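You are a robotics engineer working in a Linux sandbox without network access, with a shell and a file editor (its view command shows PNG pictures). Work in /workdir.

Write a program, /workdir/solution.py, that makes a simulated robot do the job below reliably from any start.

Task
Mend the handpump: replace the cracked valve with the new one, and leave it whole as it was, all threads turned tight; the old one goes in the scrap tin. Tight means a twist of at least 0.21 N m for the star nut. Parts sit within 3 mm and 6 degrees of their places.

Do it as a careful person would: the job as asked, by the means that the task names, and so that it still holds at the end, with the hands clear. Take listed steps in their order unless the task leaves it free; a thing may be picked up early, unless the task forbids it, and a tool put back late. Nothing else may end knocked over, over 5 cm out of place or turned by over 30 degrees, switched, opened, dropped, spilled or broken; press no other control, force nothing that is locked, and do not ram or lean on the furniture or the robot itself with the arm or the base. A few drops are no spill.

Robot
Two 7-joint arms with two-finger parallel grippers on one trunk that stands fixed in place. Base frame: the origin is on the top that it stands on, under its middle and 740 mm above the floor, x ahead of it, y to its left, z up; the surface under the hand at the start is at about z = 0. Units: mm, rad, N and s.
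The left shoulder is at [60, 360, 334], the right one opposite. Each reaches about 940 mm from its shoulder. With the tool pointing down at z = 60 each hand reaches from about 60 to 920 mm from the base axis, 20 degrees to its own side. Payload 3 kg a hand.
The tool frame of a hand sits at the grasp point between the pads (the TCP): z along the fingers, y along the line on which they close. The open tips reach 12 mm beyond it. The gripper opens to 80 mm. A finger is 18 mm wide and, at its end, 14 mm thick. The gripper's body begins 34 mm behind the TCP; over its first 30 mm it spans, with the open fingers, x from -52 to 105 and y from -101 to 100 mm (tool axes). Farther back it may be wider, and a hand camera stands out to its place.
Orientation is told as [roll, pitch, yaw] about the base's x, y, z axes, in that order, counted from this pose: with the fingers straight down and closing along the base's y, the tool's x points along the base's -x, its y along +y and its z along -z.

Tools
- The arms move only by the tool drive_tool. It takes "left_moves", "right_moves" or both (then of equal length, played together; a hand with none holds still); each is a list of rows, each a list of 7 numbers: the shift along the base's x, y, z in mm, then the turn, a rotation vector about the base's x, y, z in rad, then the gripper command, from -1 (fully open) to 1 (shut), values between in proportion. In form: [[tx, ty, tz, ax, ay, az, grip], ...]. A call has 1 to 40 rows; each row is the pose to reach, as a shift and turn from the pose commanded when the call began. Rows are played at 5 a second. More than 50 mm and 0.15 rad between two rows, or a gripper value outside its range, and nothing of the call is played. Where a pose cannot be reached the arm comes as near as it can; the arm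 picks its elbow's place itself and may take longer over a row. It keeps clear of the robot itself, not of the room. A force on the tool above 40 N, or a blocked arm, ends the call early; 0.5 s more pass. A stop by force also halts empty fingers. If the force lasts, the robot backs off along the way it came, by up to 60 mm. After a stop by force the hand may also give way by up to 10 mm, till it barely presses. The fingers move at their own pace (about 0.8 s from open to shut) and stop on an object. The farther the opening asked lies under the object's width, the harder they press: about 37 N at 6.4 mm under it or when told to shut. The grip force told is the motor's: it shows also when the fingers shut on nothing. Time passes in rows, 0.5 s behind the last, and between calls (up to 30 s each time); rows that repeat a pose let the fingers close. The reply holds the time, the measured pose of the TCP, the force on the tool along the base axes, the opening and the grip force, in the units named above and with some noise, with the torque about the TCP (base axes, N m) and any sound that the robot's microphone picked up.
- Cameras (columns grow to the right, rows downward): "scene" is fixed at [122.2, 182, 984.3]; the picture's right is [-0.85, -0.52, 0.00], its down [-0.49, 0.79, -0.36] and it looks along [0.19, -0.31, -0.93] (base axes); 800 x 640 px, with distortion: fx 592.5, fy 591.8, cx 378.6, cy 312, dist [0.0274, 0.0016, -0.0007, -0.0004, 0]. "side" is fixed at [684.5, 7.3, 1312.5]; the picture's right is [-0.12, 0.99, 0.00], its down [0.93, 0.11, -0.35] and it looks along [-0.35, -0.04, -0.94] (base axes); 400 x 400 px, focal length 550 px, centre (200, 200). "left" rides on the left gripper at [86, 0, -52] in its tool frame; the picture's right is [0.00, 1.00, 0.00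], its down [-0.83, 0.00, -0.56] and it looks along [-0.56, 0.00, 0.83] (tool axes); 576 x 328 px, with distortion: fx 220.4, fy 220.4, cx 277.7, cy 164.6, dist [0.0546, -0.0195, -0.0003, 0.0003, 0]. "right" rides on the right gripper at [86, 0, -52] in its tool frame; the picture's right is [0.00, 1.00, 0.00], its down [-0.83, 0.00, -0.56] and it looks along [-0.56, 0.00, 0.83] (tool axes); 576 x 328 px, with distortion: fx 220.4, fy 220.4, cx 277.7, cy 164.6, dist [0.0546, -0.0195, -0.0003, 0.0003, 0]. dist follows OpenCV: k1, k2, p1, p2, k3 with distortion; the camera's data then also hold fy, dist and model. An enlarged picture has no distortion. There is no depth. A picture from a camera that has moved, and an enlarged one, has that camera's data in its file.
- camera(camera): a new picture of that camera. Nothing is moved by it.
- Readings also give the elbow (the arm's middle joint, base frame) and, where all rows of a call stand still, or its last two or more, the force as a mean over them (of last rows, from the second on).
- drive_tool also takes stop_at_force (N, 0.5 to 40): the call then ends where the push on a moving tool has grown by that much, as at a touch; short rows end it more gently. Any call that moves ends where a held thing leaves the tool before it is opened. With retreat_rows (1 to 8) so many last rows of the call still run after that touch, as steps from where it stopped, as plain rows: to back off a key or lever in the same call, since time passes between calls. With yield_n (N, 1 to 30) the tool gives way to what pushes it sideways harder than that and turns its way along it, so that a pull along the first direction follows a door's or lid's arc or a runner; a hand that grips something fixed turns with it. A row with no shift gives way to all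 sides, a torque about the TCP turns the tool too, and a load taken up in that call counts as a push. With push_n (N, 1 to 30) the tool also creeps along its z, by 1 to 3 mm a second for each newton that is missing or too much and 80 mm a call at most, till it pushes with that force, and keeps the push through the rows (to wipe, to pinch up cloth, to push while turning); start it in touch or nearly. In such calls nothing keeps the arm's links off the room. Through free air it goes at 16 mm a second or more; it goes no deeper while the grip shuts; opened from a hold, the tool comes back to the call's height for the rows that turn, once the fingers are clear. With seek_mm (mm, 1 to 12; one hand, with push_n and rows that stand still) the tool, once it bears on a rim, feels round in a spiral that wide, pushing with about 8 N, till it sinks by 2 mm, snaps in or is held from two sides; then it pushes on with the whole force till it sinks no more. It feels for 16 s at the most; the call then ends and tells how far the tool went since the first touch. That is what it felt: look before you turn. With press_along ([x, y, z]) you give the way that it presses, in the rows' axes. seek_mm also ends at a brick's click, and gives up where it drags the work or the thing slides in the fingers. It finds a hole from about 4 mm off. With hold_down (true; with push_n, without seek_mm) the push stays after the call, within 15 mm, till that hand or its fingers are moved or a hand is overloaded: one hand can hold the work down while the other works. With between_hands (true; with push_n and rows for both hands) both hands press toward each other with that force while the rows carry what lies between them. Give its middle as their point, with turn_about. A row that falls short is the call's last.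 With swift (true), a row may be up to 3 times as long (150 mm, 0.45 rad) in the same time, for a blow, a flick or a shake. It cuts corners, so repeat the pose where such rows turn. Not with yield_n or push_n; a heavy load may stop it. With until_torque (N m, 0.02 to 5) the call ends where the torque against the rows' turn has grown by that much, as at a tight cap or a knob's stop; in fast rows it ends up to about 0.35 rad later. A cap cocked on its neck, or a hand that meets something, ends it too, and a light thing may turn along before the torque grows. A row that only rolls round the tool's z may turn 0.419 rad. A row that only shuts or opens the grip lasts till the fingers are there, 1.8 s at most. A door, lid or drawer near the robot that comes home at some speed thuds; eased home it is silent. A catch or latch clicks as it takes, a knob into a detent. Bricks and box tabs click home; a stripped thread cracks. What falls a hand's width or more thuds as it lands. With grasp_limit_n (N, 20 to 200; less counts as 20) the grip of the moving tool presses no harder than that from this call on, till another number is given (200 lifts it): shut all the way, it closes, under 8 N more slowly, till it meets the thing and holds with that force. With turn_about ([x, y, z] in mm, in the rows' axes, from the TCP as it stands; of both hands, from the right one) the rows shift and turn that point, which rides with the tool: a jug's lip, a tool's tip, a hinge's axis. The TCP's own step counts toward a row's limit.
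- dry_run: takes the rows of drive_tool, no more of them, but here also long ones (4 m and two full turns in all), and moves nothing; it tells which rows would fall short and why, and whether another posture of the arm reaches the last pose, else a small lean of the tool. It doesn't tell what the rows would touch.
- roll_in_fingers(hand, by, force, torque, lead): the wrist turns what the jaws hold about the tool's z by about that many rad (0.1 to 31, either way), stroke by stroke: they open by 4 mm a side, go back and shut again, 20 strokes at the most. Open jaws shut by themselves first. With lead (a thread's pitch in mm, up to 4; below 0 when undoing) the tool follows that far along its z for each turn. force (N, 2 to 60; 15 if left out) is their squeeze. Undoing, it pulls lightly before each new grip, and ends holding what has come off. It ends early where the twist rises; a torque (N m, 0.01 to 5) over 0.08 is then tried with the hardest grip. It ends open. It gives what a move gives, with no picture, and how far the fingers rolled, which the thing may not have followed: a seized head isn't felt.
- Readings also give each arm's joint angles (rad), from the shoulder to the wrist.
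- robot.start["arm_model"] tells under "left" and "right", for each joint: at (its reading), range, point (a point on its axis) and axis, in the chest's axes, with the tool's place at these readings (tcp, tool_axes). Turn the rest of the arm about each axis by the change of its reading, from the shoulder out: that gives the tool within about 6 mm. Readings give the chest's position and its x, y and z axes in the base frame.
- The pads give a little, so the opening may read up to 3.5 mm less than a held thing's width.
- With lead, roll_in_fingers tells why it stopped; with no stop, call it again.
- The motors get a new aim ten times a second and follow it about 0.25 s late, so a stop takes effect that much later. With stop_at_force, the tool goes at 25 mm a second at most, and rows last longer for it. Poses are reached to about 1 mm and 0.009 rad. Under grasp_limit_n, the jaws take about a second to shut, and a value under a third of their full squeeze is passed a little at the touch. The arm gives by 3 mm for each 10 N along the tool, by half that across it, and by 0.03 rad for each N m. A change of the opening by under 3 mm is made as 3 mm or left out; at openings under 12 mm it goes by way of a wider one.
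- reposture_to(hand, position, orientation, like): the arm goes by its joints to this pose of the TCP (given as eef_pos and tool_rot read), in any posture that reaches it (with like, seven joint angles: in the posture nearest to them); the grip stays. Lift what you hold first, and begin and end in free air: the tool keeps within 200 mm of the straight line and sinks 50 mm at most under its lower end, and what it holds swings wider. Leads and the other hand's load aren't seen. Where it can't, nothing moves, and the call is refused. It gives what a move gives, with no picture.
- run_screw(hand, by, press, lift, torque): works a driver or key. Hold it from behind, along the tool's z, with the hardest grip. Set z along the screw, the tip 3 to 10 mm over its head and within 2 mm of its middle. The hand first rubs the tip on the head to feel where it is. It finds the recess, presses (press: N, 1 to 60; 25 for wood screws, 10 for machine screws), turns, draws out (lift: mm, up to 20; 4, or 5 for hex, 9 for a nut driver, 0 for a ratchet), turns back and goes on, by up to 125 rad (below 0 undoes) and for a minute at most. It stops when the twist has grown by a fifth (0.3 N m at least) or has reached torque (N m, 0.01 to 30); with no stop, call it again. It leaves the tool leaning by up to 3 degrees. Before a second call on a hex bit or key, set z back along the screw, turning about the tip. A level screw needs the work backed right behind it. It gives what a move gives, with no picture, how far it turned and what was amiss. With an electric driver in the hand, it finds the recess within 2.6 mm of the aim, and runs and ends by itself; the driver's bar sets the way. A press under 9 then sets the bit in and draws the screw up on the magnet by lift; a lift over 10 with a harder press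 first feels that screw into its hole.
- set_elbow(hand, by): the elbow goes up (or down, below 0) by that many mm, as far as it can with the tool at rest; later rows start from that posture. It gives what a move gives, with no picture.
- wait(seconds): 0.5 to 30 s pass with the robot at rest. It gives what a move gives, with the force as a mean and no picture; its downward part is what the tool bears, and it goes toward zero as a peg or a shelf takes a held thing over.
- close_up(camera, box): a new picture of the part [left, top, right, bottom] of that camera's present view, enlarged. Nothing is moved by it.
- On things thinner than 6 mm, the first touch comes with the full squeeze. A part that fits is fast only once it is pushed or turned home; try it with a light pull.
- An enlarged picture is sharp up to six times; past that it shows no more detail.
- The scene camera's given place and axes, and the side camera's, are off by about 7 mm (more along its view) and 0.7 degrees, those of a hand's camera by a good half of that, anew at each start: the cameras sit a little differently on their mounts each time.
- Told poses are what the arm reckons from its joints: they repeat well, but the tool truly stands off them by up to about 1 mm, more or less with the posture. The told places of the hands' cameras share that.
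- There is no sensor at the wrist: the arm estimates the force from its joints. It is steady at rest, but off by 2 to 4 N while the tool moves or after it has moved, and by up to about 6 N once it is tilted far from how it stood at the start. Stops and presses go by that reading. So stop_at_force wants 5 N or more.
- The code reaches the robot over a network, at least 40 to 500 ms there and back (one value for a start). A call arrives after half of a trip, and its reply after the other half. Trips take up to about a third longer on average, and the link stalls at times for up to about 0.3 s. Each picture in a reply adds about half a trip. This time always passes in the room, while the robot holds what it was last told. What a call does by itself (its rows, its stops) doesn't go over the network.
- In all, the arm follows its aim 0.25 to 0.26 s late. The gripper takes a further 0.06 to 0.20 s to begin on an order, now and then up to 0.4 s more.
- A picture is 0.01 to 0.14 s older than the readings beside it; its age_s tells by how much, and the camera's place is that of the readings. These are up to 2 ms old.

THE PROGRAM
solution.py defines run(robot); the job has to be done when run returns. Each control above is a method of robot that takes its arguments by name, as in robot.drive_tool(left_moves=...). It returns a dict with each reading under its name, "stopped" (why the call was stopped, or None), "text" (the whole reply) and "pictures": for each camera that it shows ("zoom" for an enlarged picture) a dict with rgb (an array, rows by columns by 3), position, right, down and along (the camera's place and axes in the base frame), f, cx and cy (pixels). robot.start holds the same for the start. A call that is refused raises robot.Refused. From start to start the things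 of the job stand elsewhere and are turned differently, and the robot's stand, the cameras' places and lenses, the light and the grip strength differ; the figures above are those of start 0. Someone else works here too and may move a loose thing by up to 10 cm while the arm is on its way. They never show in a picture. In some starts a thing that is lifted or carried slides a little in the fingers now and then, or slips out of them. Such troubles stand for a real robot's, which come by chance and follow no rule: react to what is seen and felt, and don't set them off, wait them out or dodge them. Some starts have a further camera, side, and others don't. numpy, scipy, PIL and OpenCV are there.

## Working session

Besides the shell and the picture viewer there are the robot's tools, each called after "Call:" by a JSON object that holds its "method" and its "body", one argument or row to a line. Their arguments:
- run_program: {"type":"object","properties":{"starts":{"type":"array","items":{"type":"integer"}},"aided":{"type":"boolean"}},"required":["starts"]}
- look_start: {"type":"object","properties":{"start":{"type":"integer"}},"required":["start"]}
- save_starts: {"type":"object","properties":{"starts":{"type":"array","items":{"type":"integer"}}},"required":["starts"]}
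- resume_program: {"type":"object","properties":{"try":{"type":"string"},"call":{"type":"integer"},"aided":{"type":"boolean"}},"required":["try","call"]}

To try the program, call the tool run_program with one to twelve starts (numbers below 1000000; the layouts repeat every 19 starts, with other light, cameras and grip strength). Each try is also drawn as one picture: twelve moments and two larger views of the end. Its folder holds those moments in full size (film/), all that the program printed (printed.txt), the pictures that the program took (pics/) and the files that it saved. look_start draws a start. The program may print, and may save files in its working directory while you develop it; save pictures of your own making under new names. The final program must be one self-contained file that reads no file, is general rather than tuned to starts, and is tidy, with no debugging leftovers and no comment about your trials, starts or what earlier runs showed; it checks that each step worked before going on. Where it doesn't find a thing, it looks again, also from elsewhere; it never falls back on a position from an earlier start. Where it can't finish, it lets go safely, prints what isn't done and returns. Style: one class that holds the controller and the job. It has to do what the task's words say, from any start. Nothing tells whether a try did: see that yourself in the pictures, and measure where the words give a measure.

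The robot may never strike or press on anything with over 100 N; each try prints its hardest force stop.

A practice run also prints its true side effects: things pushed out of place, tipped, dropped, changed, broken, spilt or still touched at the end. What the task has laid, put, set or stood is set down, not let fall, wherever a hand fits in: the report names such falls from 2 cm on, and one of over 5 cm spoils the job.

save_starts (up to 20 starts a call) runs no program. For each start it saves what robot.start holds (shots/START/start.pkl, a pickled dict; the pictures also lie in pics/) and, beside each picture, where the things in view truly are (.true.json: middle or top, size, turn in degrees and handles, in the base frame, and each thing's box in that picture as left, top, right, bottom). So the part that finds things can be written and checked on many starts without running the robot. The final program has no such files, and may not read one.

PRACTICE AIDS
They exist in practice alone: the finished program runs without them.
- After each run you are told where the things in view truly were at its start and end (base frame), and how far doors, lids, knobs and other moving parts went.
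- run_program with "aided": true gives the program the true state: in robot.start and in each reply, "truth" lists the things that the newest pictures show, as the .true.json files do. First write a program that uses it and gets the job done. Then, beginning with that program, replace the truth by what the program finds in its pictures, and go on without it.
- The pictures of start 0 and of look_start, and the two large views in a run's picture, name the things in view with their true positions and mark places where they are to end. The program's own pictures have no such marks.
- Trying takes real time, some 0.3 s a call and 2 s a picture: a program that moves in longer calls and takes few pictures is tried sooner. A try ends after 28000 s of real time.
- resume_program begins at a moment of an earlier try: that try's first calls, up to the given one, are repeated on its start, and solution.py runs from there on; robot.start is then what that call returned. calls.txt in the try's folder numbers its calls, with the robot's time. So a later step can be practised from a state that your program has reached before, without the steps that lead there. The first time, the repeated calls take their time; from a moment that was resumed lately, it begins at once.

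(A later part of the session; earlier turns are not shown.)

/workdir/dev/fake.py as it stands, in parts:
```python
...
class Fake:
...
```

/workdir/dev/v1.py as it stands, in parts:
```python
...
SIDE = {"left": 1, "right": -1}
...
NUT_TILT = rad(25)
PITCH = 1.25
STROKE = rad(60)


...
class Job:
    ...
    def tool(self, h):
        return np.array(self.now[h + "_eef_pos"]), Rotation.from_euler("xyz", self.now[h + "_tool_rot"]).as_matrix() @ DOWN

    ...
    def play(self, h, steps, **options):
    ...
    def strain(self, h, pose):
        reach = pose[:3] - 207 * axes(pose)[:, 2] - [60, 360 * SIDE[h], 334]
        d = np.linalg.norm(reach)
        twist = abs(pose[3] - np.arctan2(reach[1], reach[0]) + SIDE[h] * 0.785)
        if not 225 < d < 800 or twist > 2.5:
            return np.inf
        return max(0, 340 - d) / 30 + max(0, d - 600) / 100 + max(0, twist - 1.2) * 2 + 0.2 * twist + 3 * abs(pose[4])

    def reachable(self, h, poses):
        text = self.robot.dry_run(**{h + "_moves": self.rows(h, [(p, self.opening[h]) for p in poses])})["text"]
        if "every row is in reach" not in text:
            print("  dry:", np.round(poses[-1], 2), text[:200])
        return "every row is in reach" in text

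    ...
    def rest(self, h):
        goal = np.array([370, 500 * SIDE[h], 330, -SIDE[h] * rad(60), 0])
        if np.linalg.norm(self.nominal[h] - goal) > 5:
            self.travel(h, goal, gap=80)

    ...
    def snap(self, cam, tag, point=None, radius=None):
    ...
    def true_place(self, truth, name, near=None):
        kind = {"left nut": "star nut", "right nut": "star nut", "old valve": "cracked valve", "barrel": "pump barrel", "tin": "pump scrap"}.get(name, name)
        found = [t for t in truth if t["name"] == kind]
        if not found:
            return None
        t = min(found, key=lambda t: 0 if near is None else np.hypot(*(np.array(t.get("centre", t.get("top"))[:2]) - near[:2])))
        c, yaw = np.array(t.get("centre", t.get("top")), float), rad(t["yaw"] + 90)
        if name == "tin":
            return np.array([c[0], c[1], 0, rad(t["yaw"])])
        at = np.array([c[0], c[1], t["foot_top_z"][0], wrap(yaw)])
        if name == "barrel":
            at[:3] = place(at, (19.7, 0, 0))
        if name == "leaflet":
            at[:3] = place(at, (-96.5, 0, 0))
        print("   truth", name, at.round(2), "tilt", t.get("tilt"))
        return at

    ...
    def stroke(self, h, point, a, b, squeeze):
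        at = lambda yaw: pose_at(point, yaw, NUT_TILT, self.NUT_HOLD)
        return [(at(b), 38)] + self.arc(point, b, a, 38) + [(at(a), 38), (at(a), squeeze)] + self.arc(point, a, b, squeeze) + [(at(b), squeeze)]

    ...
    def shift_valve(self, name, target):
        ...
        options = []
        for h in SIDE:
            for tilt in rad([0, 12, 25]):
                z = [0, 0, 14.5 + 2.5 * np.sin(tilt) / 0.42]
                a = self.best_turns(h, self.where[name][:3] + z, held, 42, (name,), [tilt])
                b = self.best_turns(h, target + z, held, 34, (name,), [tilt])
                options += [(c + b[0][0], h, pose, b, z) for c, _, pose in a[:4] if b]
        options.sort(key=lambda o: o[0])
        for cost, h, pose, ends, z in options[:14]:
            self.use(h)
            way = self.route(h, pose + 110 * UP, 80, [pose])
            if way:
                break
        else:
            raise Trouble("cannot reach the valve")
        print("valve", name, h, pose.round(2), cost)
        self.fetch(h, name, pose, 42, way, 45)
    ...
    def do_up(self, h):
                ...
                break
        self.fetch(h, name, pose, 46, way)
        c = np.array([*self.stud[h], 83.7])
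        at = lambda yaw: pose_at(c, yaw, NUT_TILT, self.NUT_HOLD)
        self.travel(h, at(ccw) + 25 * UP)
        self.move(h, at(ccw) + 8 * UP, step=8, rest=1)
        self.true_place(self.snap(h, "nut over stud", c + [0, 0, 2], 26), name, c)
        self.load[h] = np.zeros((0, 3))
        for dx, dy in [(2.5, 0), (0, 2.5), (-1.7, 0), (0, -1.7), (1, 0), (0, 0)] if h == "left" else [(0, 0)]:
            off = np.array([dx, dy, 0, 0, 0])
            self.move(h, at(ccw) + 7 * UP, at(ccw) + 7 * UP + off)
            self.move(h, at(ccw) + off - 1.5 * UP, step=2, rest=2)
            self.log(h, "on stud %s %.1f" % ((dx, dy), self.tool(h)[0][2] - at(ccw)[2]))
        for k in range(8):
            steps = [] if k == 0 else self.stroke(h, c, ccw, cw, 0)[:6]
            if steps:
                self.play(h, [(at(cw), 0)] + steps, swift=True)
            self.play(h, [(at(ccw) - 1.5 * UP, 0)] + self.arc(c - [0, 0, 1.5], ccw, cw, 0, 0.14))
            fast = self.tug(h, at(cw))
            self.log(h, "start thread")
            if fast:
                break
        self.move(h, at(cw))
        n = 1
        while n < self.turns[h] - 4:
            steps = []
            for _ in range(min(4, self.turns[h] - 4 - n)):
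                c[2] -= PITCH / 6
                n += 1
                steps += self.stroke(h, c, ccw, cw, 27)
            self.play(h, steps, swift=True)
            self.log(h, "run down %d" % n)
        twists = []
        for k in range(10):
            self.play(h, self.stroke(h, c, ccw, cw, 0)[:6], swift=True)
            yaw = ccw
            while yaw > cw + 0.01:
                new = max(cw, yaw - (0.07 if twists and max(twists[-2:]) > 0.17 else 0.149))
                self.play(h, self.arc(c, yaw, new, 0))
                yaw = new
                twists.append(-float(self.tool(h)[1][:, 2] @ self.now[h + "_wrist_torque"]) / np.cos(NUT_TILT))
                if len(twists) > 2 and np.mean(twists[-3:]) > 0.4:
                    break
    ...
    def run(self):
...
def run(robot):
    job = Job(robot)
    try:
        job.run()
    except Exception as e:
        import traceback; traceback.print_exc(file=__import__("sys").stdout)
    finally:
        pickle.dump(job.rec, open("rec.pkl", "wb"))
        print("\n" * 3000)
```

Call:
{"method": "run_program", "body": {
  "starts": [5,2,14,6],
  "aided": true
}}

```text
start 5: the program ran to its end; ended at 832 s after 345 calls; force stops 0; side effects: none; picture: runs/012_start5/film.png
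truly, at the start (base frame, mm): new valve middle [284.0, 216.0, 11.0], turned -25.0 degrees; pump barrel middle [308.0, 0.0, 122.0], turned -90.0 degrees; star nut middle [328.0, 72.0, 72.0], turned -90.0 degrees; star nut middle [328.0, -72.0, 72.0], turned -90.0 degrees; pump scrap top [379.0, -169.0, 4.0], turned -66.0 degrees; leaflet middle [578.0, -112.0, 133.0], turned -93.0 degrees; scrap tin middle [379.0, -169.0, 15.0], turned -66.0 degrees; clay pot middle [628.0, -560.0, 43.0], turned -90.0 degrees
truly, at the end (base frame, mm): new valve middle [328.0, 1.0, 61.0], turned -25.0 degrees; pump barrel middle [309.0, 0.0, 122.0], turned -90.0 degrees; star nut middle [328.0, 72.0, 72.0], turned -47.0 degrees; star nut middle [328.0, -72.0, 72.0], turned -123.0 degrees; cracked valve middle [380.0, -169.0, 15.0], turned -120.0 degrees; pump scrap top [379.0, -169.0, 4.0], turned -66.0 degrees; clay pot middle [628.0, -560.0, 43.0], turned -90.0 degrees; twine spool middle [648.0, 540.0, 36.0], turned -90.0 degrees

start 2: the program ran to its end; ended at 343 s after 162 calls; force stops 0; side effects: none; picture: runs/012_start2/film.png
truly, at the start (base frame, mm): new valve middle [43.0, 207.0, 11.0], turned -123.0 degrees; pump barrel middle [259.0, 50.0, 122.0], turned -90.0 degrees; star nut middle [278.0, 122.0, 72.0], turned -90.0 degrees; star nut middle [278.0, -22.0, 72.0], turned -90.0 degrees; pump scrap top [250.0, -150.0, 4.0], turned 158.0 degrees; leaflet middle [527.0, 95.0, 133.0], turned -100.0 degrees; scrap tin middle [250.0, -150.0, 15.0], turned 158.0 degrees; clay pot middle [578.0, -510.0, 43.0], turned -90.0 degrees
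truly, at the end (base frame, mm): new valve middle [43.0, 207.0, 11.0], turned -123.0 degrees; pump barrel middle [480.0, -259.0, 68.0], turned -90.0 degrees; star nut middle [320.0, 200.0, 8.0], turned -74.0 degrees; star nut middle [420.0, -180.0, 8.0], turned -73.0 degrees; cracked valve middle [251.0, -150.0, 15.0], turned -90.0 degrees; pump scrap top [250.0, -150.0, 4.0], turned 158.0 degrees; clay pot middle [578.0, -510.0, 43.0], turned -90.0 degrees; twine spool middle [598.0, 590.0, 36.0], turned -90.0 degrees

start 14: the program ran to its end; ended at 346 s after 104 calls; force stops 0; side effects: none; picture: runs/012_start14/film.png
truly, at the start (base frame, mm): new valve middle [335.0, -74.0, 11.0], turned -180.0 degrees; pump barrel middle [308.0, 50.0, 122.0], turned -90.0 degrees; star nut middle [328.0, 122.0, 72.0], turned -90.0 degrees; star nut middle [328.0, -22.0, 72.0], turned -90.0 degrees; pump scrap top [214.0, -232.0, 4.0], turned -51.0 degrees; leaflet middle [524.0, 173.0, 133.0], turned -83.0 degrees; clay pot middle [628.0, -510.0, 43.0], turned -90.0 degrees
truly, at the end (base frame, mm): new valve middle [297.0, -57.0, 11.0], turned 164.0 degrees; pump barrel middle [410.0, -73.0, 64.0], turned -111.0 degrees; star nut middle [300.0, 200.0, 8.0], turned -73.0 degrees; star nut middle [460.0, -120.0, 8.0], turned -103.0 degrees; cracked valve middle [328.0, 50.0, 61.0], turned -90.0 degrees; pump scrap top [214.0, -232.0, 4.0], turned -51.0 degrees; scrap tin middle [214.0, -232.0, 15.0], turned -51.0 degrees; leaflet middle [524.0, 173.0, 133.0], turned -83.0 degrees

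start 6: the program ran to its end; ended at 718 s after 332 calls; force stops 1, the hardest at 40 N; side effects: none; picture: runs/012_start6/film.png
truly, at the start (base frame, mm): new valve middle [195.0, 169.0, 11.0], turned 12.0 degrees; pump barrel middle [258.0, 0.0, 122.0], turned -90.0 degrees; star nut middle [278.0, 72.0, 72.0], turned -90.0 degrees; star nut middle [278.0, -72.0, 72.0], turned -90.0 degrees; cracked valve middle [278.0, 0.0, 61.0], turned -90.0 degrees; pump scrap top [268.0, -186.0, 4.0], turned 174.0 degrees; leaflet middle [490.0, -115.0, 133.0], turned -80.0 degrees; scrap tin middle [268.0, -186.0, 15.0], turned 174.0 degrees; twine spool middle [598.0, 540.0, 36.0], turned -90.0 degrees
truly, at the end (base frame, mm): new valve middle [277.0, 0.0, 61.0], turned 11.0 degrees; pump barrel middle [258.0, 0.0, 122.0], turned -90.0 degrees; star nut middle [278.0, 72.0, 72.0], turned -52.0 degrees; star nut middle [278.0, -72.0, 72.0], turned -47.0 degrees; cracked valve middle [268.0, -187.0, 15.0], turned -105.0 degrees; pump scrap top [268.0, -186.0, 4.0], turned 174.0 degrees; clay pot middle [578.0, -560.0, 43.0], turned -90.0 degrees; twine spool middle [598.0, 540.0, 36.0], turned -90.0 degrees
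```

```bash
cd /workdir; cat > dev/pr.sh <<'E'
#!/bin/bash
# compact print of a try's log
grep -v '^$' runs/$1/printed.txt | sed -e 's/ J \[[^]]*\]//' -e 's/ T \[[^]]*\]//' -e 's/\] \[[^]]*\] F/] F/' -e 's/np.float64//g' -e 's/  */ /g' | cut -c1-${2:-170}
E
chmod +x dev/pr.sh; dev/pr.sh 012_start5 | grep -v -e travel -e "run down" -e "undo 3[56]"
```

```text
 truth new valve [284. 216. 0. 1.13] tilt 0
 truth leaflet [ 4.8163e+02 -1.0695e+02 0.0000e+00 -5.0000e-02] tilt 0
 truth barrel [327.7 0. 54. 0. ] tilt 0
 truth left nut [328. 72. 64. 0.] tilt 0
 truth right nut [328. -72. 64. 0.] tilt 0
clear [(2.8), (2.8), (2.8)] [99.0, (88.8), (89.1)]
 24.3 right grip [327.2, -74.3, 82.1] F [-1.0, 0.8, 0.7] gap 29.7 34.1 
 27.4 right first [329.5, -73.9, 82.5] F [-1.6, -0.1, 5.4] gap 29.7 33.1 
 147.4 right undo 37 [329.2, -74.0, 91.1] F [-2.1, -0.1, -0.6] gap 29.7 33.1 
 148.9 right off [329.5, -73.8, 102.9] F [-2.4, -0.3, 0.5] gap 29.7 32.7 
park right nut [ 380. -340. 0. 0.] 4.948773147648102
 truth right nut [ 3.8e+02 -3.4e+02 2.5e+01 2.8e-01] tilt 0
 156.5 right over [379.9, -342.3, 21.9] F [-1.5, -0.6, 1.2] gap 29.7 32.8 
 158.5 right down by -0.6 [379.8, -342.2, 16.8] F [-1.8, 0.9, 7.3] gap 29.8 33.2 
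 161.1 right let go [379.8, -342.2, 16.7] F [-0.6, 0.2, 1.4] gap 45.8 0.0 
 truth right nut [ 3.8e+02 -3.4e+02 0.0e+00 2.8e-01] tilt 0
clear [(2.8), (2.8), (2.8)] [99.0, 99.0, 99.0]
 178.3 left grip [330.1, 74.0, 81.5] F [0.1, 1.4, 0.1] gap 29.7 32.8 
 181.4 left first [327.4, 74.6, 81.7] F [1.3, 0.7, 2.7] gap 29.7 33.1 
 301.2 left undo 37 [327.5, 74.3, 91.1] F [-1.0, 0.4, -1.2] gap 29.8 32.4 
 302.7 left off [327.3, 74.5, 102.1] F [-0.8, 0.3, -0.4] gap 29.8 32.5 
park left nut [400. 120. 0. 0.] 2.7824949504736973
 truth left nut [400. 120. 24. 0.84] tilt 0
 309.0 left over [400.3, 122.1, 22.4] F [-1.1, -0.3, 1.6] gap 29.8 33.2 
 310.9 left down by -0.5 [400.3, 122.3, 16.9] F [-0.6, 0.2, 6.4] gap 29.8 32.5 
 313.5 left let go [400.2, 122.5, 16.9] F [-0.1, 0.7, 0.8] gap 45.9 0.1 
 truth left nut [400. 120. 0. 0.84] tilt 0
 truth barrel [327.7 0. 54. 0. ] tilt 0
 truth barrel [327.7 0. 54. 0. ] tilt 0
 329.9 right grip barrel [328.6, 0.6, 176.0] F [-1.7, -0.5, 1.0] gap 55.9 32.7 
 truth barrel [327.7 0. 54. 0. ] tilt 0
 332.2 right lift 3 [328.3, 0.2, 177.3] F [-0.5, -0.4, -2.0] gap 55.9 33.0 
 334.8 right lifted [328.2, 0.4, 221.3] F [-1.3, 0.9, -5.7] gap 55.9 32.8 
 truth barrel [327.7 0. 99. 0. ] tilt 0
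park barrel [ 460. -460. 0. 0.] 4.893649469434639
 truth barrel [ 460.7 -459. 25. 0. ] tilt 0
 342.3 right over [460.2, -459.1, 126.6] F [-2.4, -0.5, -5.3] gap 55.9 33.2 
 344.3 right down by -0.3 [461.2, -459.9, 121.7] F [-1.5, -1.4, 0.3] gap 55.9 32.5 
 347.1 right let go [460.5, -459.7, 122.2] F [-1.8, -0.3, -0.2] gap 80.0 0.0 
 truth barrel [ 459.7 -460. 0. 0. ] tilt 0
valve old valve right [328. 0. 69.5 1.83 0. ] 6.440098132240292
 truth old valve [328. 0. 50. 0.] tilt 0
 truth old valve [328. 0. 50. 0.] tilt 0
 361.7 right grip old valve [327.8, 0.1, 69.0] F [0.2, -2.0, 0.6] gap 20.8 32.7 
 truth old valve [328. 0. 50. 0.] tilt 0
 364.0 right lift 3 [327.5, 0.3, 71.5] F [-0.5, -1.5, 0.2] gap 20.8 33.1 
 366.5 right lifted [327.8, 0.1, 113.9] F [-1.6, -0.7, -1.5] gap 20.8 32.8 
 truth old valve [328. 0. 95. 0.] tilt 0
 truth old valve [ 379. -169. 72. -0.52] tilt 0
 374.9 right over [379.0, -168.6, 25.5] F [-1.5, -0.9, 0.1] gap 20.8 33.3 
 376.9 right down by 1.4 [379.3, -168.9, 22.9] F [-2.7, -1.2, 10.2] gap 20.8 33.2 
 379.9 right let go [379.5, -168.9, 22.8] F [-1.8, -0.7, 0.2] gap 33.8 0.1 
 truth old valve [ 380. -169. 4. -0.52] tilt 0
valve new valve right [284. 216. 19.5 2.09 0. ] 4.618268695876396
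 truth new valve [284. 216. 0. 1.13] tilt 0
 truth new valve [284. 216. 0. 1.13] tilt 0
 393.6 right grip new valve [284.3, 215.9, 19.5] F [-1.9, -0.4, 1.5] gap 21.1 32.8 
 truth new valve [284. 217. 0. 1.13] tilt 0
 396.0 right lift 3 [284.4, 215.9, 22.1] F [-1.2, -2.6, -1.2] gap 21.1 32.5 
 398.5 right lifted [284.0, 215.8, 64.2] F [-1.9, -1.0, -1.5] gap 21.1 33.2 
 truth new valve [284. 216. 45. 1.13] tilt 0
 truth new valve [328. 0. 120. 1.13] tilt 0
 406.0 right over [327.6, 0.2, 74.1] F [-2.4, -0.1, 1.3] gap 21.1 32.8 
 407.9 right down by -0.1 [328.5, 0.5, 69.4] F [-0.4, -0.7, 6.3] gap 21.1 33.1 
 410.5 right let go [328.3, 0.6, 69.3] F [-1.4, -0.2, 1.5] gap 34.0 0.1 
 truth new valve [328. 1. 50. 1.13] tilt 0
 truth barrel [ 459.7 -460. 0. 0. ] tilt 0
 truth barrel [ 459.7 -460. 0. 0. ] tilt 0
 424.3 right grip barrel [459.3, -460.0, 121.7] F [0.5, 0.1, 0.8] gap 55.9 33.0 
 truth barrel [ 458.7 -460. 0. 0. ] tilt 0
 426.6 right lift 3 [459.7, -459.7, 123.3] F [-2.6, -0.4, -4.9] gap 55.9 32.8 
 429.1 right lifted [459.8, -460.2, 166.7] F [-2.1, 0.0, -6.1] gap 55.9 33.3 
 truth barrel [ 459.7 -460. 45. 0. ] tilt 0
 truth barrel [327.7 0. 81. 0. ] tilt 0
 437.9 right over [327.8, -0.3, 180.6] F [-2.1, 0.7, -3.0] gap 55.9 33.0 
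 439.8 right down by -0.3 [327.9, -0.1, 175.7] F [-0.5, -1.8, 0.5] gap 55.9 32.7 
 442.8 right let go [328.3, -0.3, 175.8] F [-2.4, 0.1, 1.1] gap 80.0 0.1 
 truth barrel [328.7 0. 54. 0. ] tilt 0
 dry: [ 380. -342.54 17.44 1.57 0.44] right hand would fall short: row 4 (row 4: the arm would meet the robot's body; short by 44.0 mm and 0.0 rad; another posture of the
 dry: [ 380. -342.54 17.44 1.57 0.44] right hand would fall short: row 2, 3, 4, 5 (row 2: the arm would meet the robot's body; short by 14.0 mm and 0.07 rad; another post
 dry: [ 380. -342.54 17.44 1.57 0.44] right hand would fall short: row 3, 4, 5, 6 (row 3: the arm would meet the robot's body; short by 169.0 mm and 0.803 rad; another po
 dry: [ 379.34 -342.45 17.44 1.31 0.44] right hand would fall short: row 3 (row 3: the arm would meet the robot's body; short by 80.0 mm and 0.0 rad; another posture of t
 dry: [ 379.34 -342.45 17.44 1.31 0.44] right hand would fall short: row 2, 3, 4, 5 (row 2: the arm would meet the robot's body; short by 13.0 mm and 0.052 rad; another p
 dry: [ 379.34 -342.45 17.44 1.31 0.44] right hand would fall short: row 2, 3, 4, 5 (row 2: the arm would meet the robot's body; short by 171.0 mm and 0.681 rad; another 
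 dry: [ 378.73 -342.2 17.44 1.05 0.44] right hand would fall short: row 2, 3, 4 (row 2: the arm would meet the robot's body; short by 82.0 mm and 0.262 rad; another postu
 dry: [ 378.73 -342.2 17.44 1.05 0.44] right hand would fall short: row 2, 3, 4, 5 (row 2: the arm would meet the robot's body; short by 12.0 mm and 0.035 rad; another po
 dry: [ 378.73 -342.2 17.44 1.05 0.44] right hand would fall short: row 2, 3, 4, 5 (row 2: the arm would meet the robot's body; short by 171.0 mm and 0.559 rad; another p
 dry: [ 378.21 -341.79 17.44 0.79 0.44] right hand would fall short: row 2, 3, 4 (row 2: the arm would meet the robot's body; short by 97.0 mm and 0.244 rad; another post
 dry: [ 378.21 -341.79 17.44 0.79 0.44] right hand would fall short: row 2, 3, 4, 5 (row 2: the arm would meet the robot's body; short by 10.0 mm and 0.017 rad; another p
 dry: [ 378.21 -341.79 17.44 0.79 0.44] right hand would fall short: row 2, 3, 4, 5 (row 2: the arm would meet the robot's body; short by 169.0 mm and 0.436 rad; another 
 dry: [ 377.8 -341.27 17.44 0.52 0.44] right hand would fall short: row 2, 3, 4 (row 2: the arm would meet the robot's body; short by 100.0 mm and 0.209 rad; another post
 dry: [ 377.8 -341.27 17.44 0.52 0.44] right hand would fall short: row 2, 3, 4, 5 (row 2: the arm would meet the robot's body; short by 7.0 mm and 0.017 rad; another pos
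 dry: [ 377.8 -341.27 17.44 0.52 0.44] right hand would fall short: row 2, 3, 4, 5 (row 2: the arm would meet the robot's body; short by 166.0 mm and 0.332 rad; another p
 truth right nut [ 3.8e+02 -3.4e+02 0.0e+00 2.8e-01] tilt 0
 truth right nut [ 3.8e+02 -3.4e+02 0.0e+00 2.8e-01] tilt 0
 466.1 right grip right nut [382.2, -340.4, 16.6] F [-1.3, 0.2, 1.7] gap 30.4 33.4 
 truth right nut [ 3.8e+02 -3.4e+02 0.0e+00 2.8e-01] tilt 0
 468.3 right lift 3 [382.2, -340.5, 20.0] F [-1.9, -0.6, 0.0] gap 30.4 33.1 
 470.8 right lifted [382.0, -340.2, 62.0] F [-2.1, 0.5, -0.2] gap 30.4 32.9 
 truth right nut [ 3.8e+02 -3.4e+02 4.5e+01 2.8e-01] tilt 0
 truth right nut [ 3.28e+02 -7.20e+01 8.00e+01 -2.40e-01] tilt 0
 480.1 right on stud (0, 0) -0.4 [329.8, -73.5, 88.7] F [-1.4, -1.8, 4.4] gap 30.4 33.5 
 484.3 right start thread [327.6, -74.0, 88.4] F [-2.0, -2.1, -11.2] gap 30.4 32.5 
twists 3 [-0.07 -0.13 -0. 0.03 -0.04 -0.01 -0.06 0.09 0. -0.11 0.04 -0.01
 -0.1 -0.18 0.1 -0. -0.05 0.1 0.25 0.22 0.28 0.22 0.39 0.5
 0.44]
 truth right nut [328. -72. 64. -0.58] tilt 0
 truth left nut [400. 120. 0. 0.84] tilt 0
 truth left nut [400. 120. 0. 0.84] tilt 0
 642.6 left grip left nut [400.1, 122.0, 17.5] F [-0.3, 1.2, 0.7] gap 29.8 33.1 
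 truth left nut [400. 120. 0. 0.84] tilt 0
 645.0 left lift 3 [400.1, 122.2, 19.6] F [-0.2, -0.2, -0.8] gap 29.8 32.9 
 647.5 left lifted [400.0, 122.5, 61.8] F [-0.3, 0.5, -1.4] gap 29.8 33.1 
 truth left nut [400. 120. 44. 0.84] tilt 0
 truth left nut [328. 72. 79. 1.1] tilt 0
 656.6 left on stud (2.5, 0) 6.1 [330.0, 74.2, 95.2] F [-3.6, 2.8, 27.8] gap 29.8 33.4 
 660.2 left on stud (0, 2.5) 6.0 [327.6, 76.6, 95.1] F [-4.2, 2.1, 25.0] gap 29.8 33.1 
 663.8 left on stud (-1.7, 0) -0.3 [327.4, 74.6, 88.8] F [3.4, 2.2, 5.2] gap 29.8 32.8 
 667.4 left on stud (0, -1.7) 6.3 [327.9, 72.2, 95.4] F [-4.5, 2.8, 26.5] gap 29.8 33.4 
 671.0 left on stud (1, 0) -0.2 [327.4, 74.3, 88.9] F [-4.9, 2.1, 7.9] gap 29.8 33.1 
 674.7 left on stud (0, 0) -0.1 [327.3, 74.5, 89.0] F [-1.1, 1.1, 7.2] gap 29.8 32.6 
 679.1 left start thread [329.7, 73.8, 88.8] F [0.7, 1.8, -9.2] gap 29.8 33.1 
twists 3 [-0.16 0.1 0.08 0.13 0.21 0.29 0.28 0.06 0.23 0.25 -0.03 -0.04
 -0.12 0.02 -0.03 -0.12 -0.23 -0.03 -0.03 -0.16 -0.18 -0.18 -0.11 -0.03
 -0.15 -0.13 0.19 0.1 0.32 0.48 0.29 0.12 -0.04 0.48 0.69 0.74]
 truth left nut [328. 72. 64. 0.75] tilt 0
```

```bash
cd /workdir && dev/pr.sh 012_start6 | grep -v -e travel -e "run down" -e "undo 3[56]" -e truth | tail -42; echo; dev/pr.sh 012_start2 260 | tail -22 | cut -c1-260 | uniq | tail -12
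```

```text
valve old valve left [278. 0. 69.5 -1.83 0. ] 5.178008675562928
 321.8 left grip old valve [278.2, 0.7, 69.1] F [2.0, 1.4, -0.1] gap 20.8 33.6 
 323.5 left lift 3 [278.2, 0.7, 72.4] F [3.0, 1.8, -3.0] gap 20.8 34.0 
 325.7 left lifted [277.6, 1.0, 114.1] F [1.1, -1.4, -2.0] gap 20.8 34.0 
 331.6 left over [268.1, -185.6, 26.2] F [0.5, 0.0, -0.5] gap 20.8 33.9 
 333.3 left down by 1.6 [268.5, -186.5, 23.1] F [0.0, 1.9, 8.0] gap 20.8 34.4 
 335.8 left let go [268.4, -186.3, 23.0] F [0.3, 0.1, 0.8] gap 33.9 0.1 
valve new valve right [195. 169. 19.5 1.83 0. ] 4.358925823219293
 351.5 right grip new valve [195.0, 169.2, 19.2] F [1.5, -0.3, -0.4] gap 21.1 34.3 
 353.2 right lift 3 [195.1, 169.0, 22.4] F [0.9, -0.5, -1.4] gap 21.1 33.6 
 355.5 right lifted [194.9, 168.8, 64.0] F [-0.2, -1.8, -2.0] gap 21.1 34.1 
 360.6 right over [277.5, 0.0, 74.2] F [-2.0, -0.9, -0.6] gap 21.1 33.6 
 362.2 right down by -0.2 [278.5, 0.3, 69.3] F [-2.9, -3.3, 6.3] gap 21.1 34.0 
 364.4 right let go [277.5, 0.4, 69.0] F [-1.4, -1.7, 0.2] gap 34.2 0.1 
 376.0 right grip barrel [439.7, -480.1, 122.0] F [-0.2, 1.0, 5.9] gap 56.0 34.3 
 378.4 right lift 3 [439.9, -479.6, 124.9] F [1.6, -2.4, -6.5] gap 56.0 33.9 
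 381.4 right lifted [439.6, -479.6, 166.7] F [0.6, -1.1, -5.0] gap 56.0 33.7 
 388.4 right over [277.8, -0.3, 180.9] F [0.7, -1.1, -5.6] gap 56.0 34.1 
 390.1 right down by 0.2 [278.6, -0.2, 176.2] F [2.0, -1.0, 2.1] gap 56.0 34.3 
 392.2 right let go [278.2, -0.2, 175.7] F [1.0, -1.3, -0.8] gap 80.0 0.0 
 402.9 right grip right nut [360.4, -362.3, 16.9] F [1.4, -1.1, 1.5] gap 29.8 33.9 
 404.5 right lift 3 [360.2, -362.3, 19.8] F [1.0, -1.2, 1.0] gap 29.8 33.9 
 406.8 right lifted [359.6, -362.3, 61.8] F [0.7, -1.1, -0.5] gap 29.8 33.9 
 414.2 right on stud (0, 0) -0.6 [279.7, -74.1, 88.5] F [-0.1, -0.9, 5.0] gap 29.8 33.9 
 417.9 right start thread [277.5, -74.6, 88.5] F [-0.3, 1.2, -12.6] gap 29.8 33.5 
twists 3 [-0.18 -0.02 0.07 0.07 0.15 0.06 -0.06 0.11 0.07 0. 0.09 -0.18
 -0.03 -0.13 -0.02 -0.12 -0.13 -0.11 -0.1 -0.03 0.15 0.38 0.37 0.48]
 dry: [ 370. -500. 330. 1.05 0. ] right hand would fall short: row 1 (row 1: the arm would meet the robot's body; short by 88.0 mm and 0.192 rad; another posture of the a
 548.7 left grip left nut [358.9, 143.2, 16.8] F [1.3, -0.5, -0.3] gap 29.8 33.8 
 550.3 left lift 3 [359.1, 143.3, 20.2] F [0.9, -1.2, -0.9] gap 29.8 33.8 
 552.6 left lifted [358.6, 142.8, 62.1] F [1.0, -0.9, -1.9] gap 29.8 33.8 
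 558.7 left STOP [279.5, 75.0, 95.1] F [0.8, 0.3, -2.1] gap 29.8 34.5 stopped in row 3 (left hand): the force on the tool passed its limit at 40 N (the readings are from 
 558.7 left on stud (2.5, 0) 6.0 [279.5, 75.0, 95.1] F [0.8, 0.3, -2.1] gap 29.8 34.5 stopped in row 3 (left hand): the force on the tool passed its limit at 40 N (the re
 561.8 left on stud (0, 2.5) 6.0 [277.8, 76.8, 95.1] F [-0.4, 2.8, 23.0] gap 29.8 33.6 ['stops so far: 1, the hardest at 40 N']
 564.9 left on stud (-1.7, 0) -0.4 [276.9, 74.6, 88.7] F [8.0, -1.7, 2.4] gap 29.8 34.2 ['stops so far: 1, the hardest at 40 N']
 568.0 left on stud (0, -1.7) 6.1 [277.7, 72.6, 95.2] F [-1.6, 2.0, 26.1] gap 29.8 33.7 ['stops so far: 1, the hardest at 40 N']
 571.1 left on stud (1, 0) -0.3 [277.1, 74.6, 88.8] F [-2.9, -1.5, 6.2] gap 29.8 34.3 ['stops so far: 1, the hardest at 40 N']
 574.2 left on stud (0, 0) -0.2 [277.3, 74.7, 88.9] F [1.4, -0.6, 4.9] gap 29.8 33.7 ['stops so far: 1, the hardest at 40 N']
 577.9 left start thread [280.3, 73.8, 88.7] F [2.8, -2.3, -8.2] gap 29.8 33.6 ['stops so far: 1, the hardest at 40 N']
twists 3 [-0.04 -0.11 -0.15 0.02 -0.01 -0.06 -0.11 -0.05 0.02 -0.01 0.03 -0.13
 -0.12 -0.05 0.01 -0.01 0.06 0.01 0.06 -0.13 0.17 -0.12 0.37 0.37
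 0.21 0.23 0.45 0.43 0.28 0.25 0.26 0.22 0.13 0.46 0.66]

 dry: [ 43. 207. 19.5 1.31 0. ] right hand would fall short: row 4, 5, 6 (row 4: the arm would meet the other arm; short by 83.0 mm and 0.035 rad; no clear posture reaches the last pose from here; it does with the tool turned by [0.
 dry: [ 43. 207. 19.5 1.31 0. ] right hand would fall short: row 4, 5, 6 (row 4: the arm would meet the other arm; short by 207.0 mm and 0.0 rad; no clear posture reaches the last pose from here; it does with the tool turned by [0.2
Traceback (most recent call last):
 File "solution.py", line 577, in run
 job.run()
 ~~~~~~~^^
 File "solution.py", line 557, in run
 self.shift_valve("new valve", np.array([*base[:2], 50]))
 ~~~~~~~~~~~~~~~~^^^^^^^^^^^^^^^^^^^^^^^^^^^^^^^^^^^^^^^^
 File "solution.py", line 459, in shift_valve
 raise Trouble("cannot reach the valve")
<run_path>.Trouble: cannot reach the valve
```

```bash
cd /workdir && dev/pr.sh 012_start14 200| grep -v  -e "run down" -e "undo 3[56]"  | tail -34
```

```text
 304.1 left undo 37 [327.5, 124.1, 91.2] F [0.3, -0.4, -1.3] gap 29.6 34.4 
 305.7 left off [327.0, 124.8, 102.7] F [-1.0, -2.7, -2.7] gap 29.6 34.2 
park left nut [300. 200. 0. 0.] 3.5938976558842155
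 311.0 left travel 3 off 0.4 [301.2, 202.3, 42.1] F [-0.3, -1.8, 1.5] gap 29.6 33.7 
 truth left nut [299. 201. 25. 0.3] tilt 0
 313.4 left over [301.3, 202.6, 22.2] F [2.0, -1.6, 1.4] gap 29.6 33.6 
 315.3 left down by -0.0 [301.7, 202.1, 17.4] F [-0.2, -0.3, 8.4] gap 29.6 34.6 
 318.4 left let go [301.7, 202.1, 17.4] F [1.1, -1.1, 0.6] gap 46.0 0.1 
 truth left nut [300. 200. 0. 0.3] tilt 0
 324.8 left travel 1 off 0.8 [370.3, 500.7, 330.2] F [0.4, -1.1, -0.4] gap 79.8 0.2 
 329.0 right travel 1 off 0.6 [328.3, 50.2, 285.5] F [-0.8, -2.5, 0.1] gap 79.8 0.0 
 truth barrel [327.7 50. 54. 0. ] tilt 0
 331.7 right travel 1 off 0.5 [328.0, 50.5, 220.8] F [-0.2, -1.4, 0.7] gap 79.8 0.0 
 truth barrel [327.7 50. 54. 0. ] tilt 0
 336.9 right grip barrel [327.6, 49.5, 175.4] F [-2.0, -2.2, 7.6] gap 55.9 34.0 
 truth barrel [327.7 50. 54. 0. ] tilt 0
 339.5 right lift 3 [328.1, 49.8, 177.1] F [-1.2, -0.9, -2.9] gap 55.9 34.2 
 342.1 right lifted [327.7, 50.0, 220.5] F [-0.8, -0.7, -5.8] gap 55.9 33.8 
 truth barrel [327.7 50. 99. 0. ] tilt 0
park barrel [ 440. -280. 0. 0.] 3.683380878857971
 345.7 right STOP [377.8, -96.7, 220.5] F [0.1, 0.2, -1.8] gap 0.0 23.6 stopped in row 6 (right hand): the held thing left the tool; the commanded pose is now the measured one ['stopped in row 6 (righ
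Traceback (most recent call last):
 File "solution.py", line 577, in run
 job.run()
 ~~~~~~~^^
 File "solution.py", line 553, in run
 self.park(h, "barrel", [(base[3], 0)], (0, 0, 0), 122, 80)
 ~~~~~~~~~^^^^^^^^^^^^^^^^^^^^^^^^^^^^^^^^^^^^^^^^^^^^^^^^^
 File "solution.py", line 387, in park
 self.travel(h, pose + 25 * UP, way=way)
 ~~~~~~~~~~~^^^^^^^^^^^^^^^^^^^^^^^^^^^^
 File "solution.py", line 238, in travel
 raise Trouble("stopped on the way")
<run_path>.Trouble: stopped on the way
```

View /workdir/runs/012_start14/film.png

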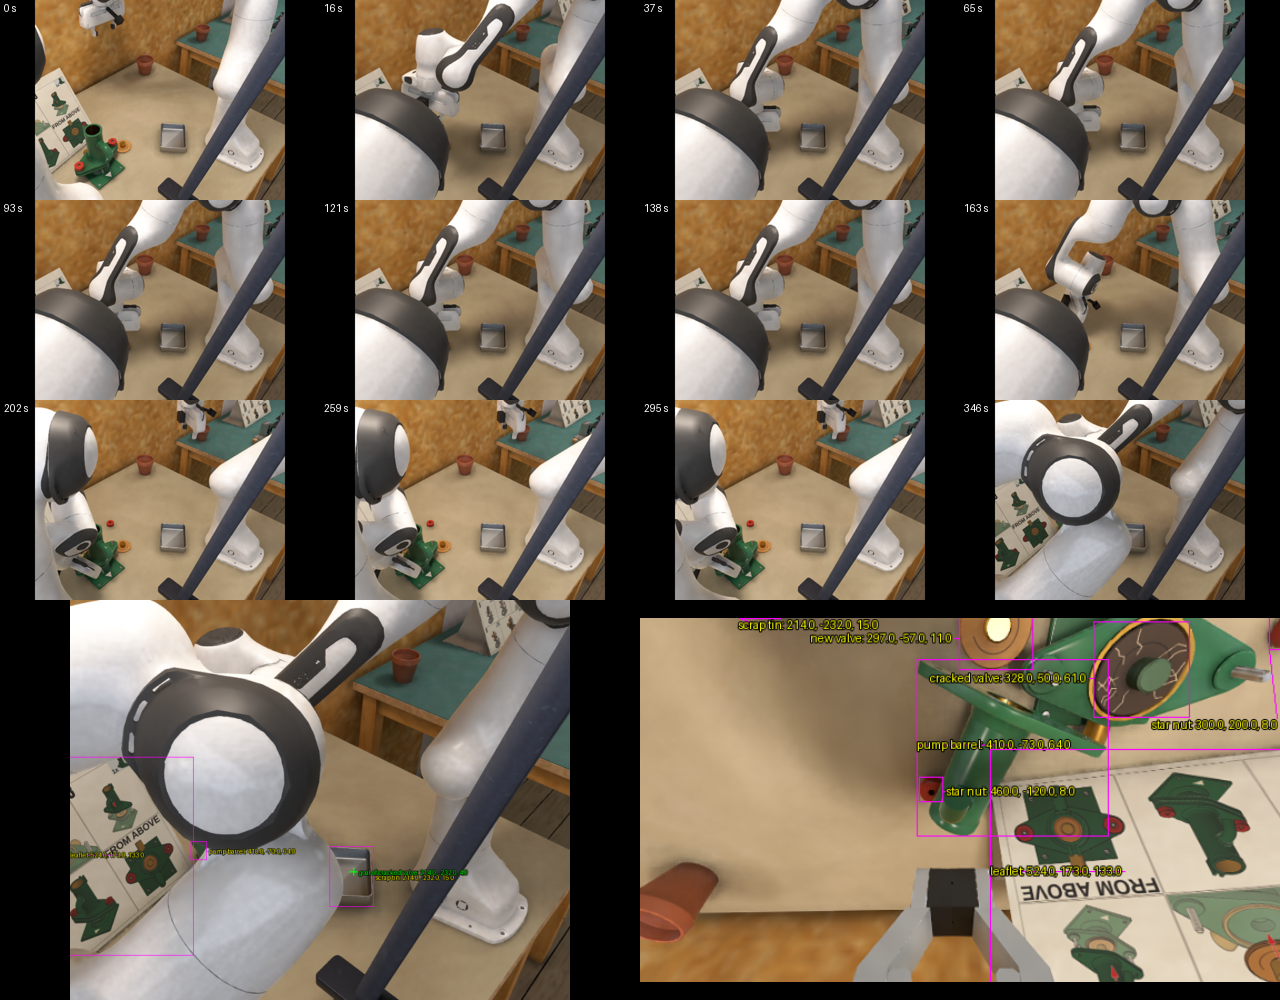

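```bash
cd /workdir/dev && python3 - <<'E'
s=open('v1.py').read()
s=s.replace('''        print("   truth", name, at.round(2), "tilt", t.get("tilt"))
''','''        rel = [(h, (self.tool(h)[1].T @ (c - self.tool(h)[0])).round(1).tolist()) for h in SIDE if np.linalg.norm(c - self.tool(h)[0]) < 70 and self.now[h + "_finger_force"] > 10]
        print("   truth", name, at.round(2).tolist(), "tilt", t.get("tilt"), rel or "")
''')
s=s.replace('''[(2.5, 0), (0, 2.5), (-1.7, 0), (0, -1.7), (1, 0), (0, 0)] if h == "left" else [(0, 0)]''','[(0, 0)]')
s=s.replace('''        n = 1
        while n < self.turns[h] - 4:''','''        n = 1 if FULL else 99
        while n < self.turns[h] - 4:''')
s=s.replace("for k in range(10):\n            self.play(h, self.stroke(h, c, ccw, cw, 0)[:6]","for k in range(10 if FULL else 0):\n            self.play(h, self.stroke(h, c, ccw, cw, 0)[:6]")
s=s.replace("PITCH = 1.25\n","PITCH = 1.25\nFULL = False\n")
s=s.replace('''        import traceback; traceback.print_exc(file=__import__("sys").stdout)
''','''        print("FAILED", repr(e))
        robot.wait(seconds=1)
        for cam in ("left", "right", "scene", "side"):
            for t in job.snap(cam, "failed"):
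                if t["name"] in ("star nut", "pump barrel", "new valve", "cracked valve"):
                    print("  seen", cam, t["name"], t.get("centre"), t.get("yaw"), t.get("tilt"), t.get("foot_top_z"))
''')
s=s.replace("max(0, 340 - d) / 30","max(0, 420 - d) / 30")
s=s.replace("goal = np.array([370, 500 * SIDE[h], 330,","goal = np.array([440, 500 * SIDE[h], 330,")
s=s.replace("options[:14]","options[:50]")
s=s.replace('text[:200])','text[:120])')
open('v1.py','w').write(s)
E
python3 -c "import fake,v1; v1.run(fake.Fake(5))" | grep -v '^$' | tail -2; cp v1.py ../solution.py
```

```text
twists 7 []
 302.2 left travel 1 off 0.0 [440.0, 500.0, 330.0] [-0.0, 0.0, -1.0472] F [0.1, 0.0, 0.0] T [-0.02, 0.03, 0.02] gap 80.0 0.1 J [0.1, 0.0, 0.1, 1.9, -0.0, 1.2, 0.2]  ['']
```

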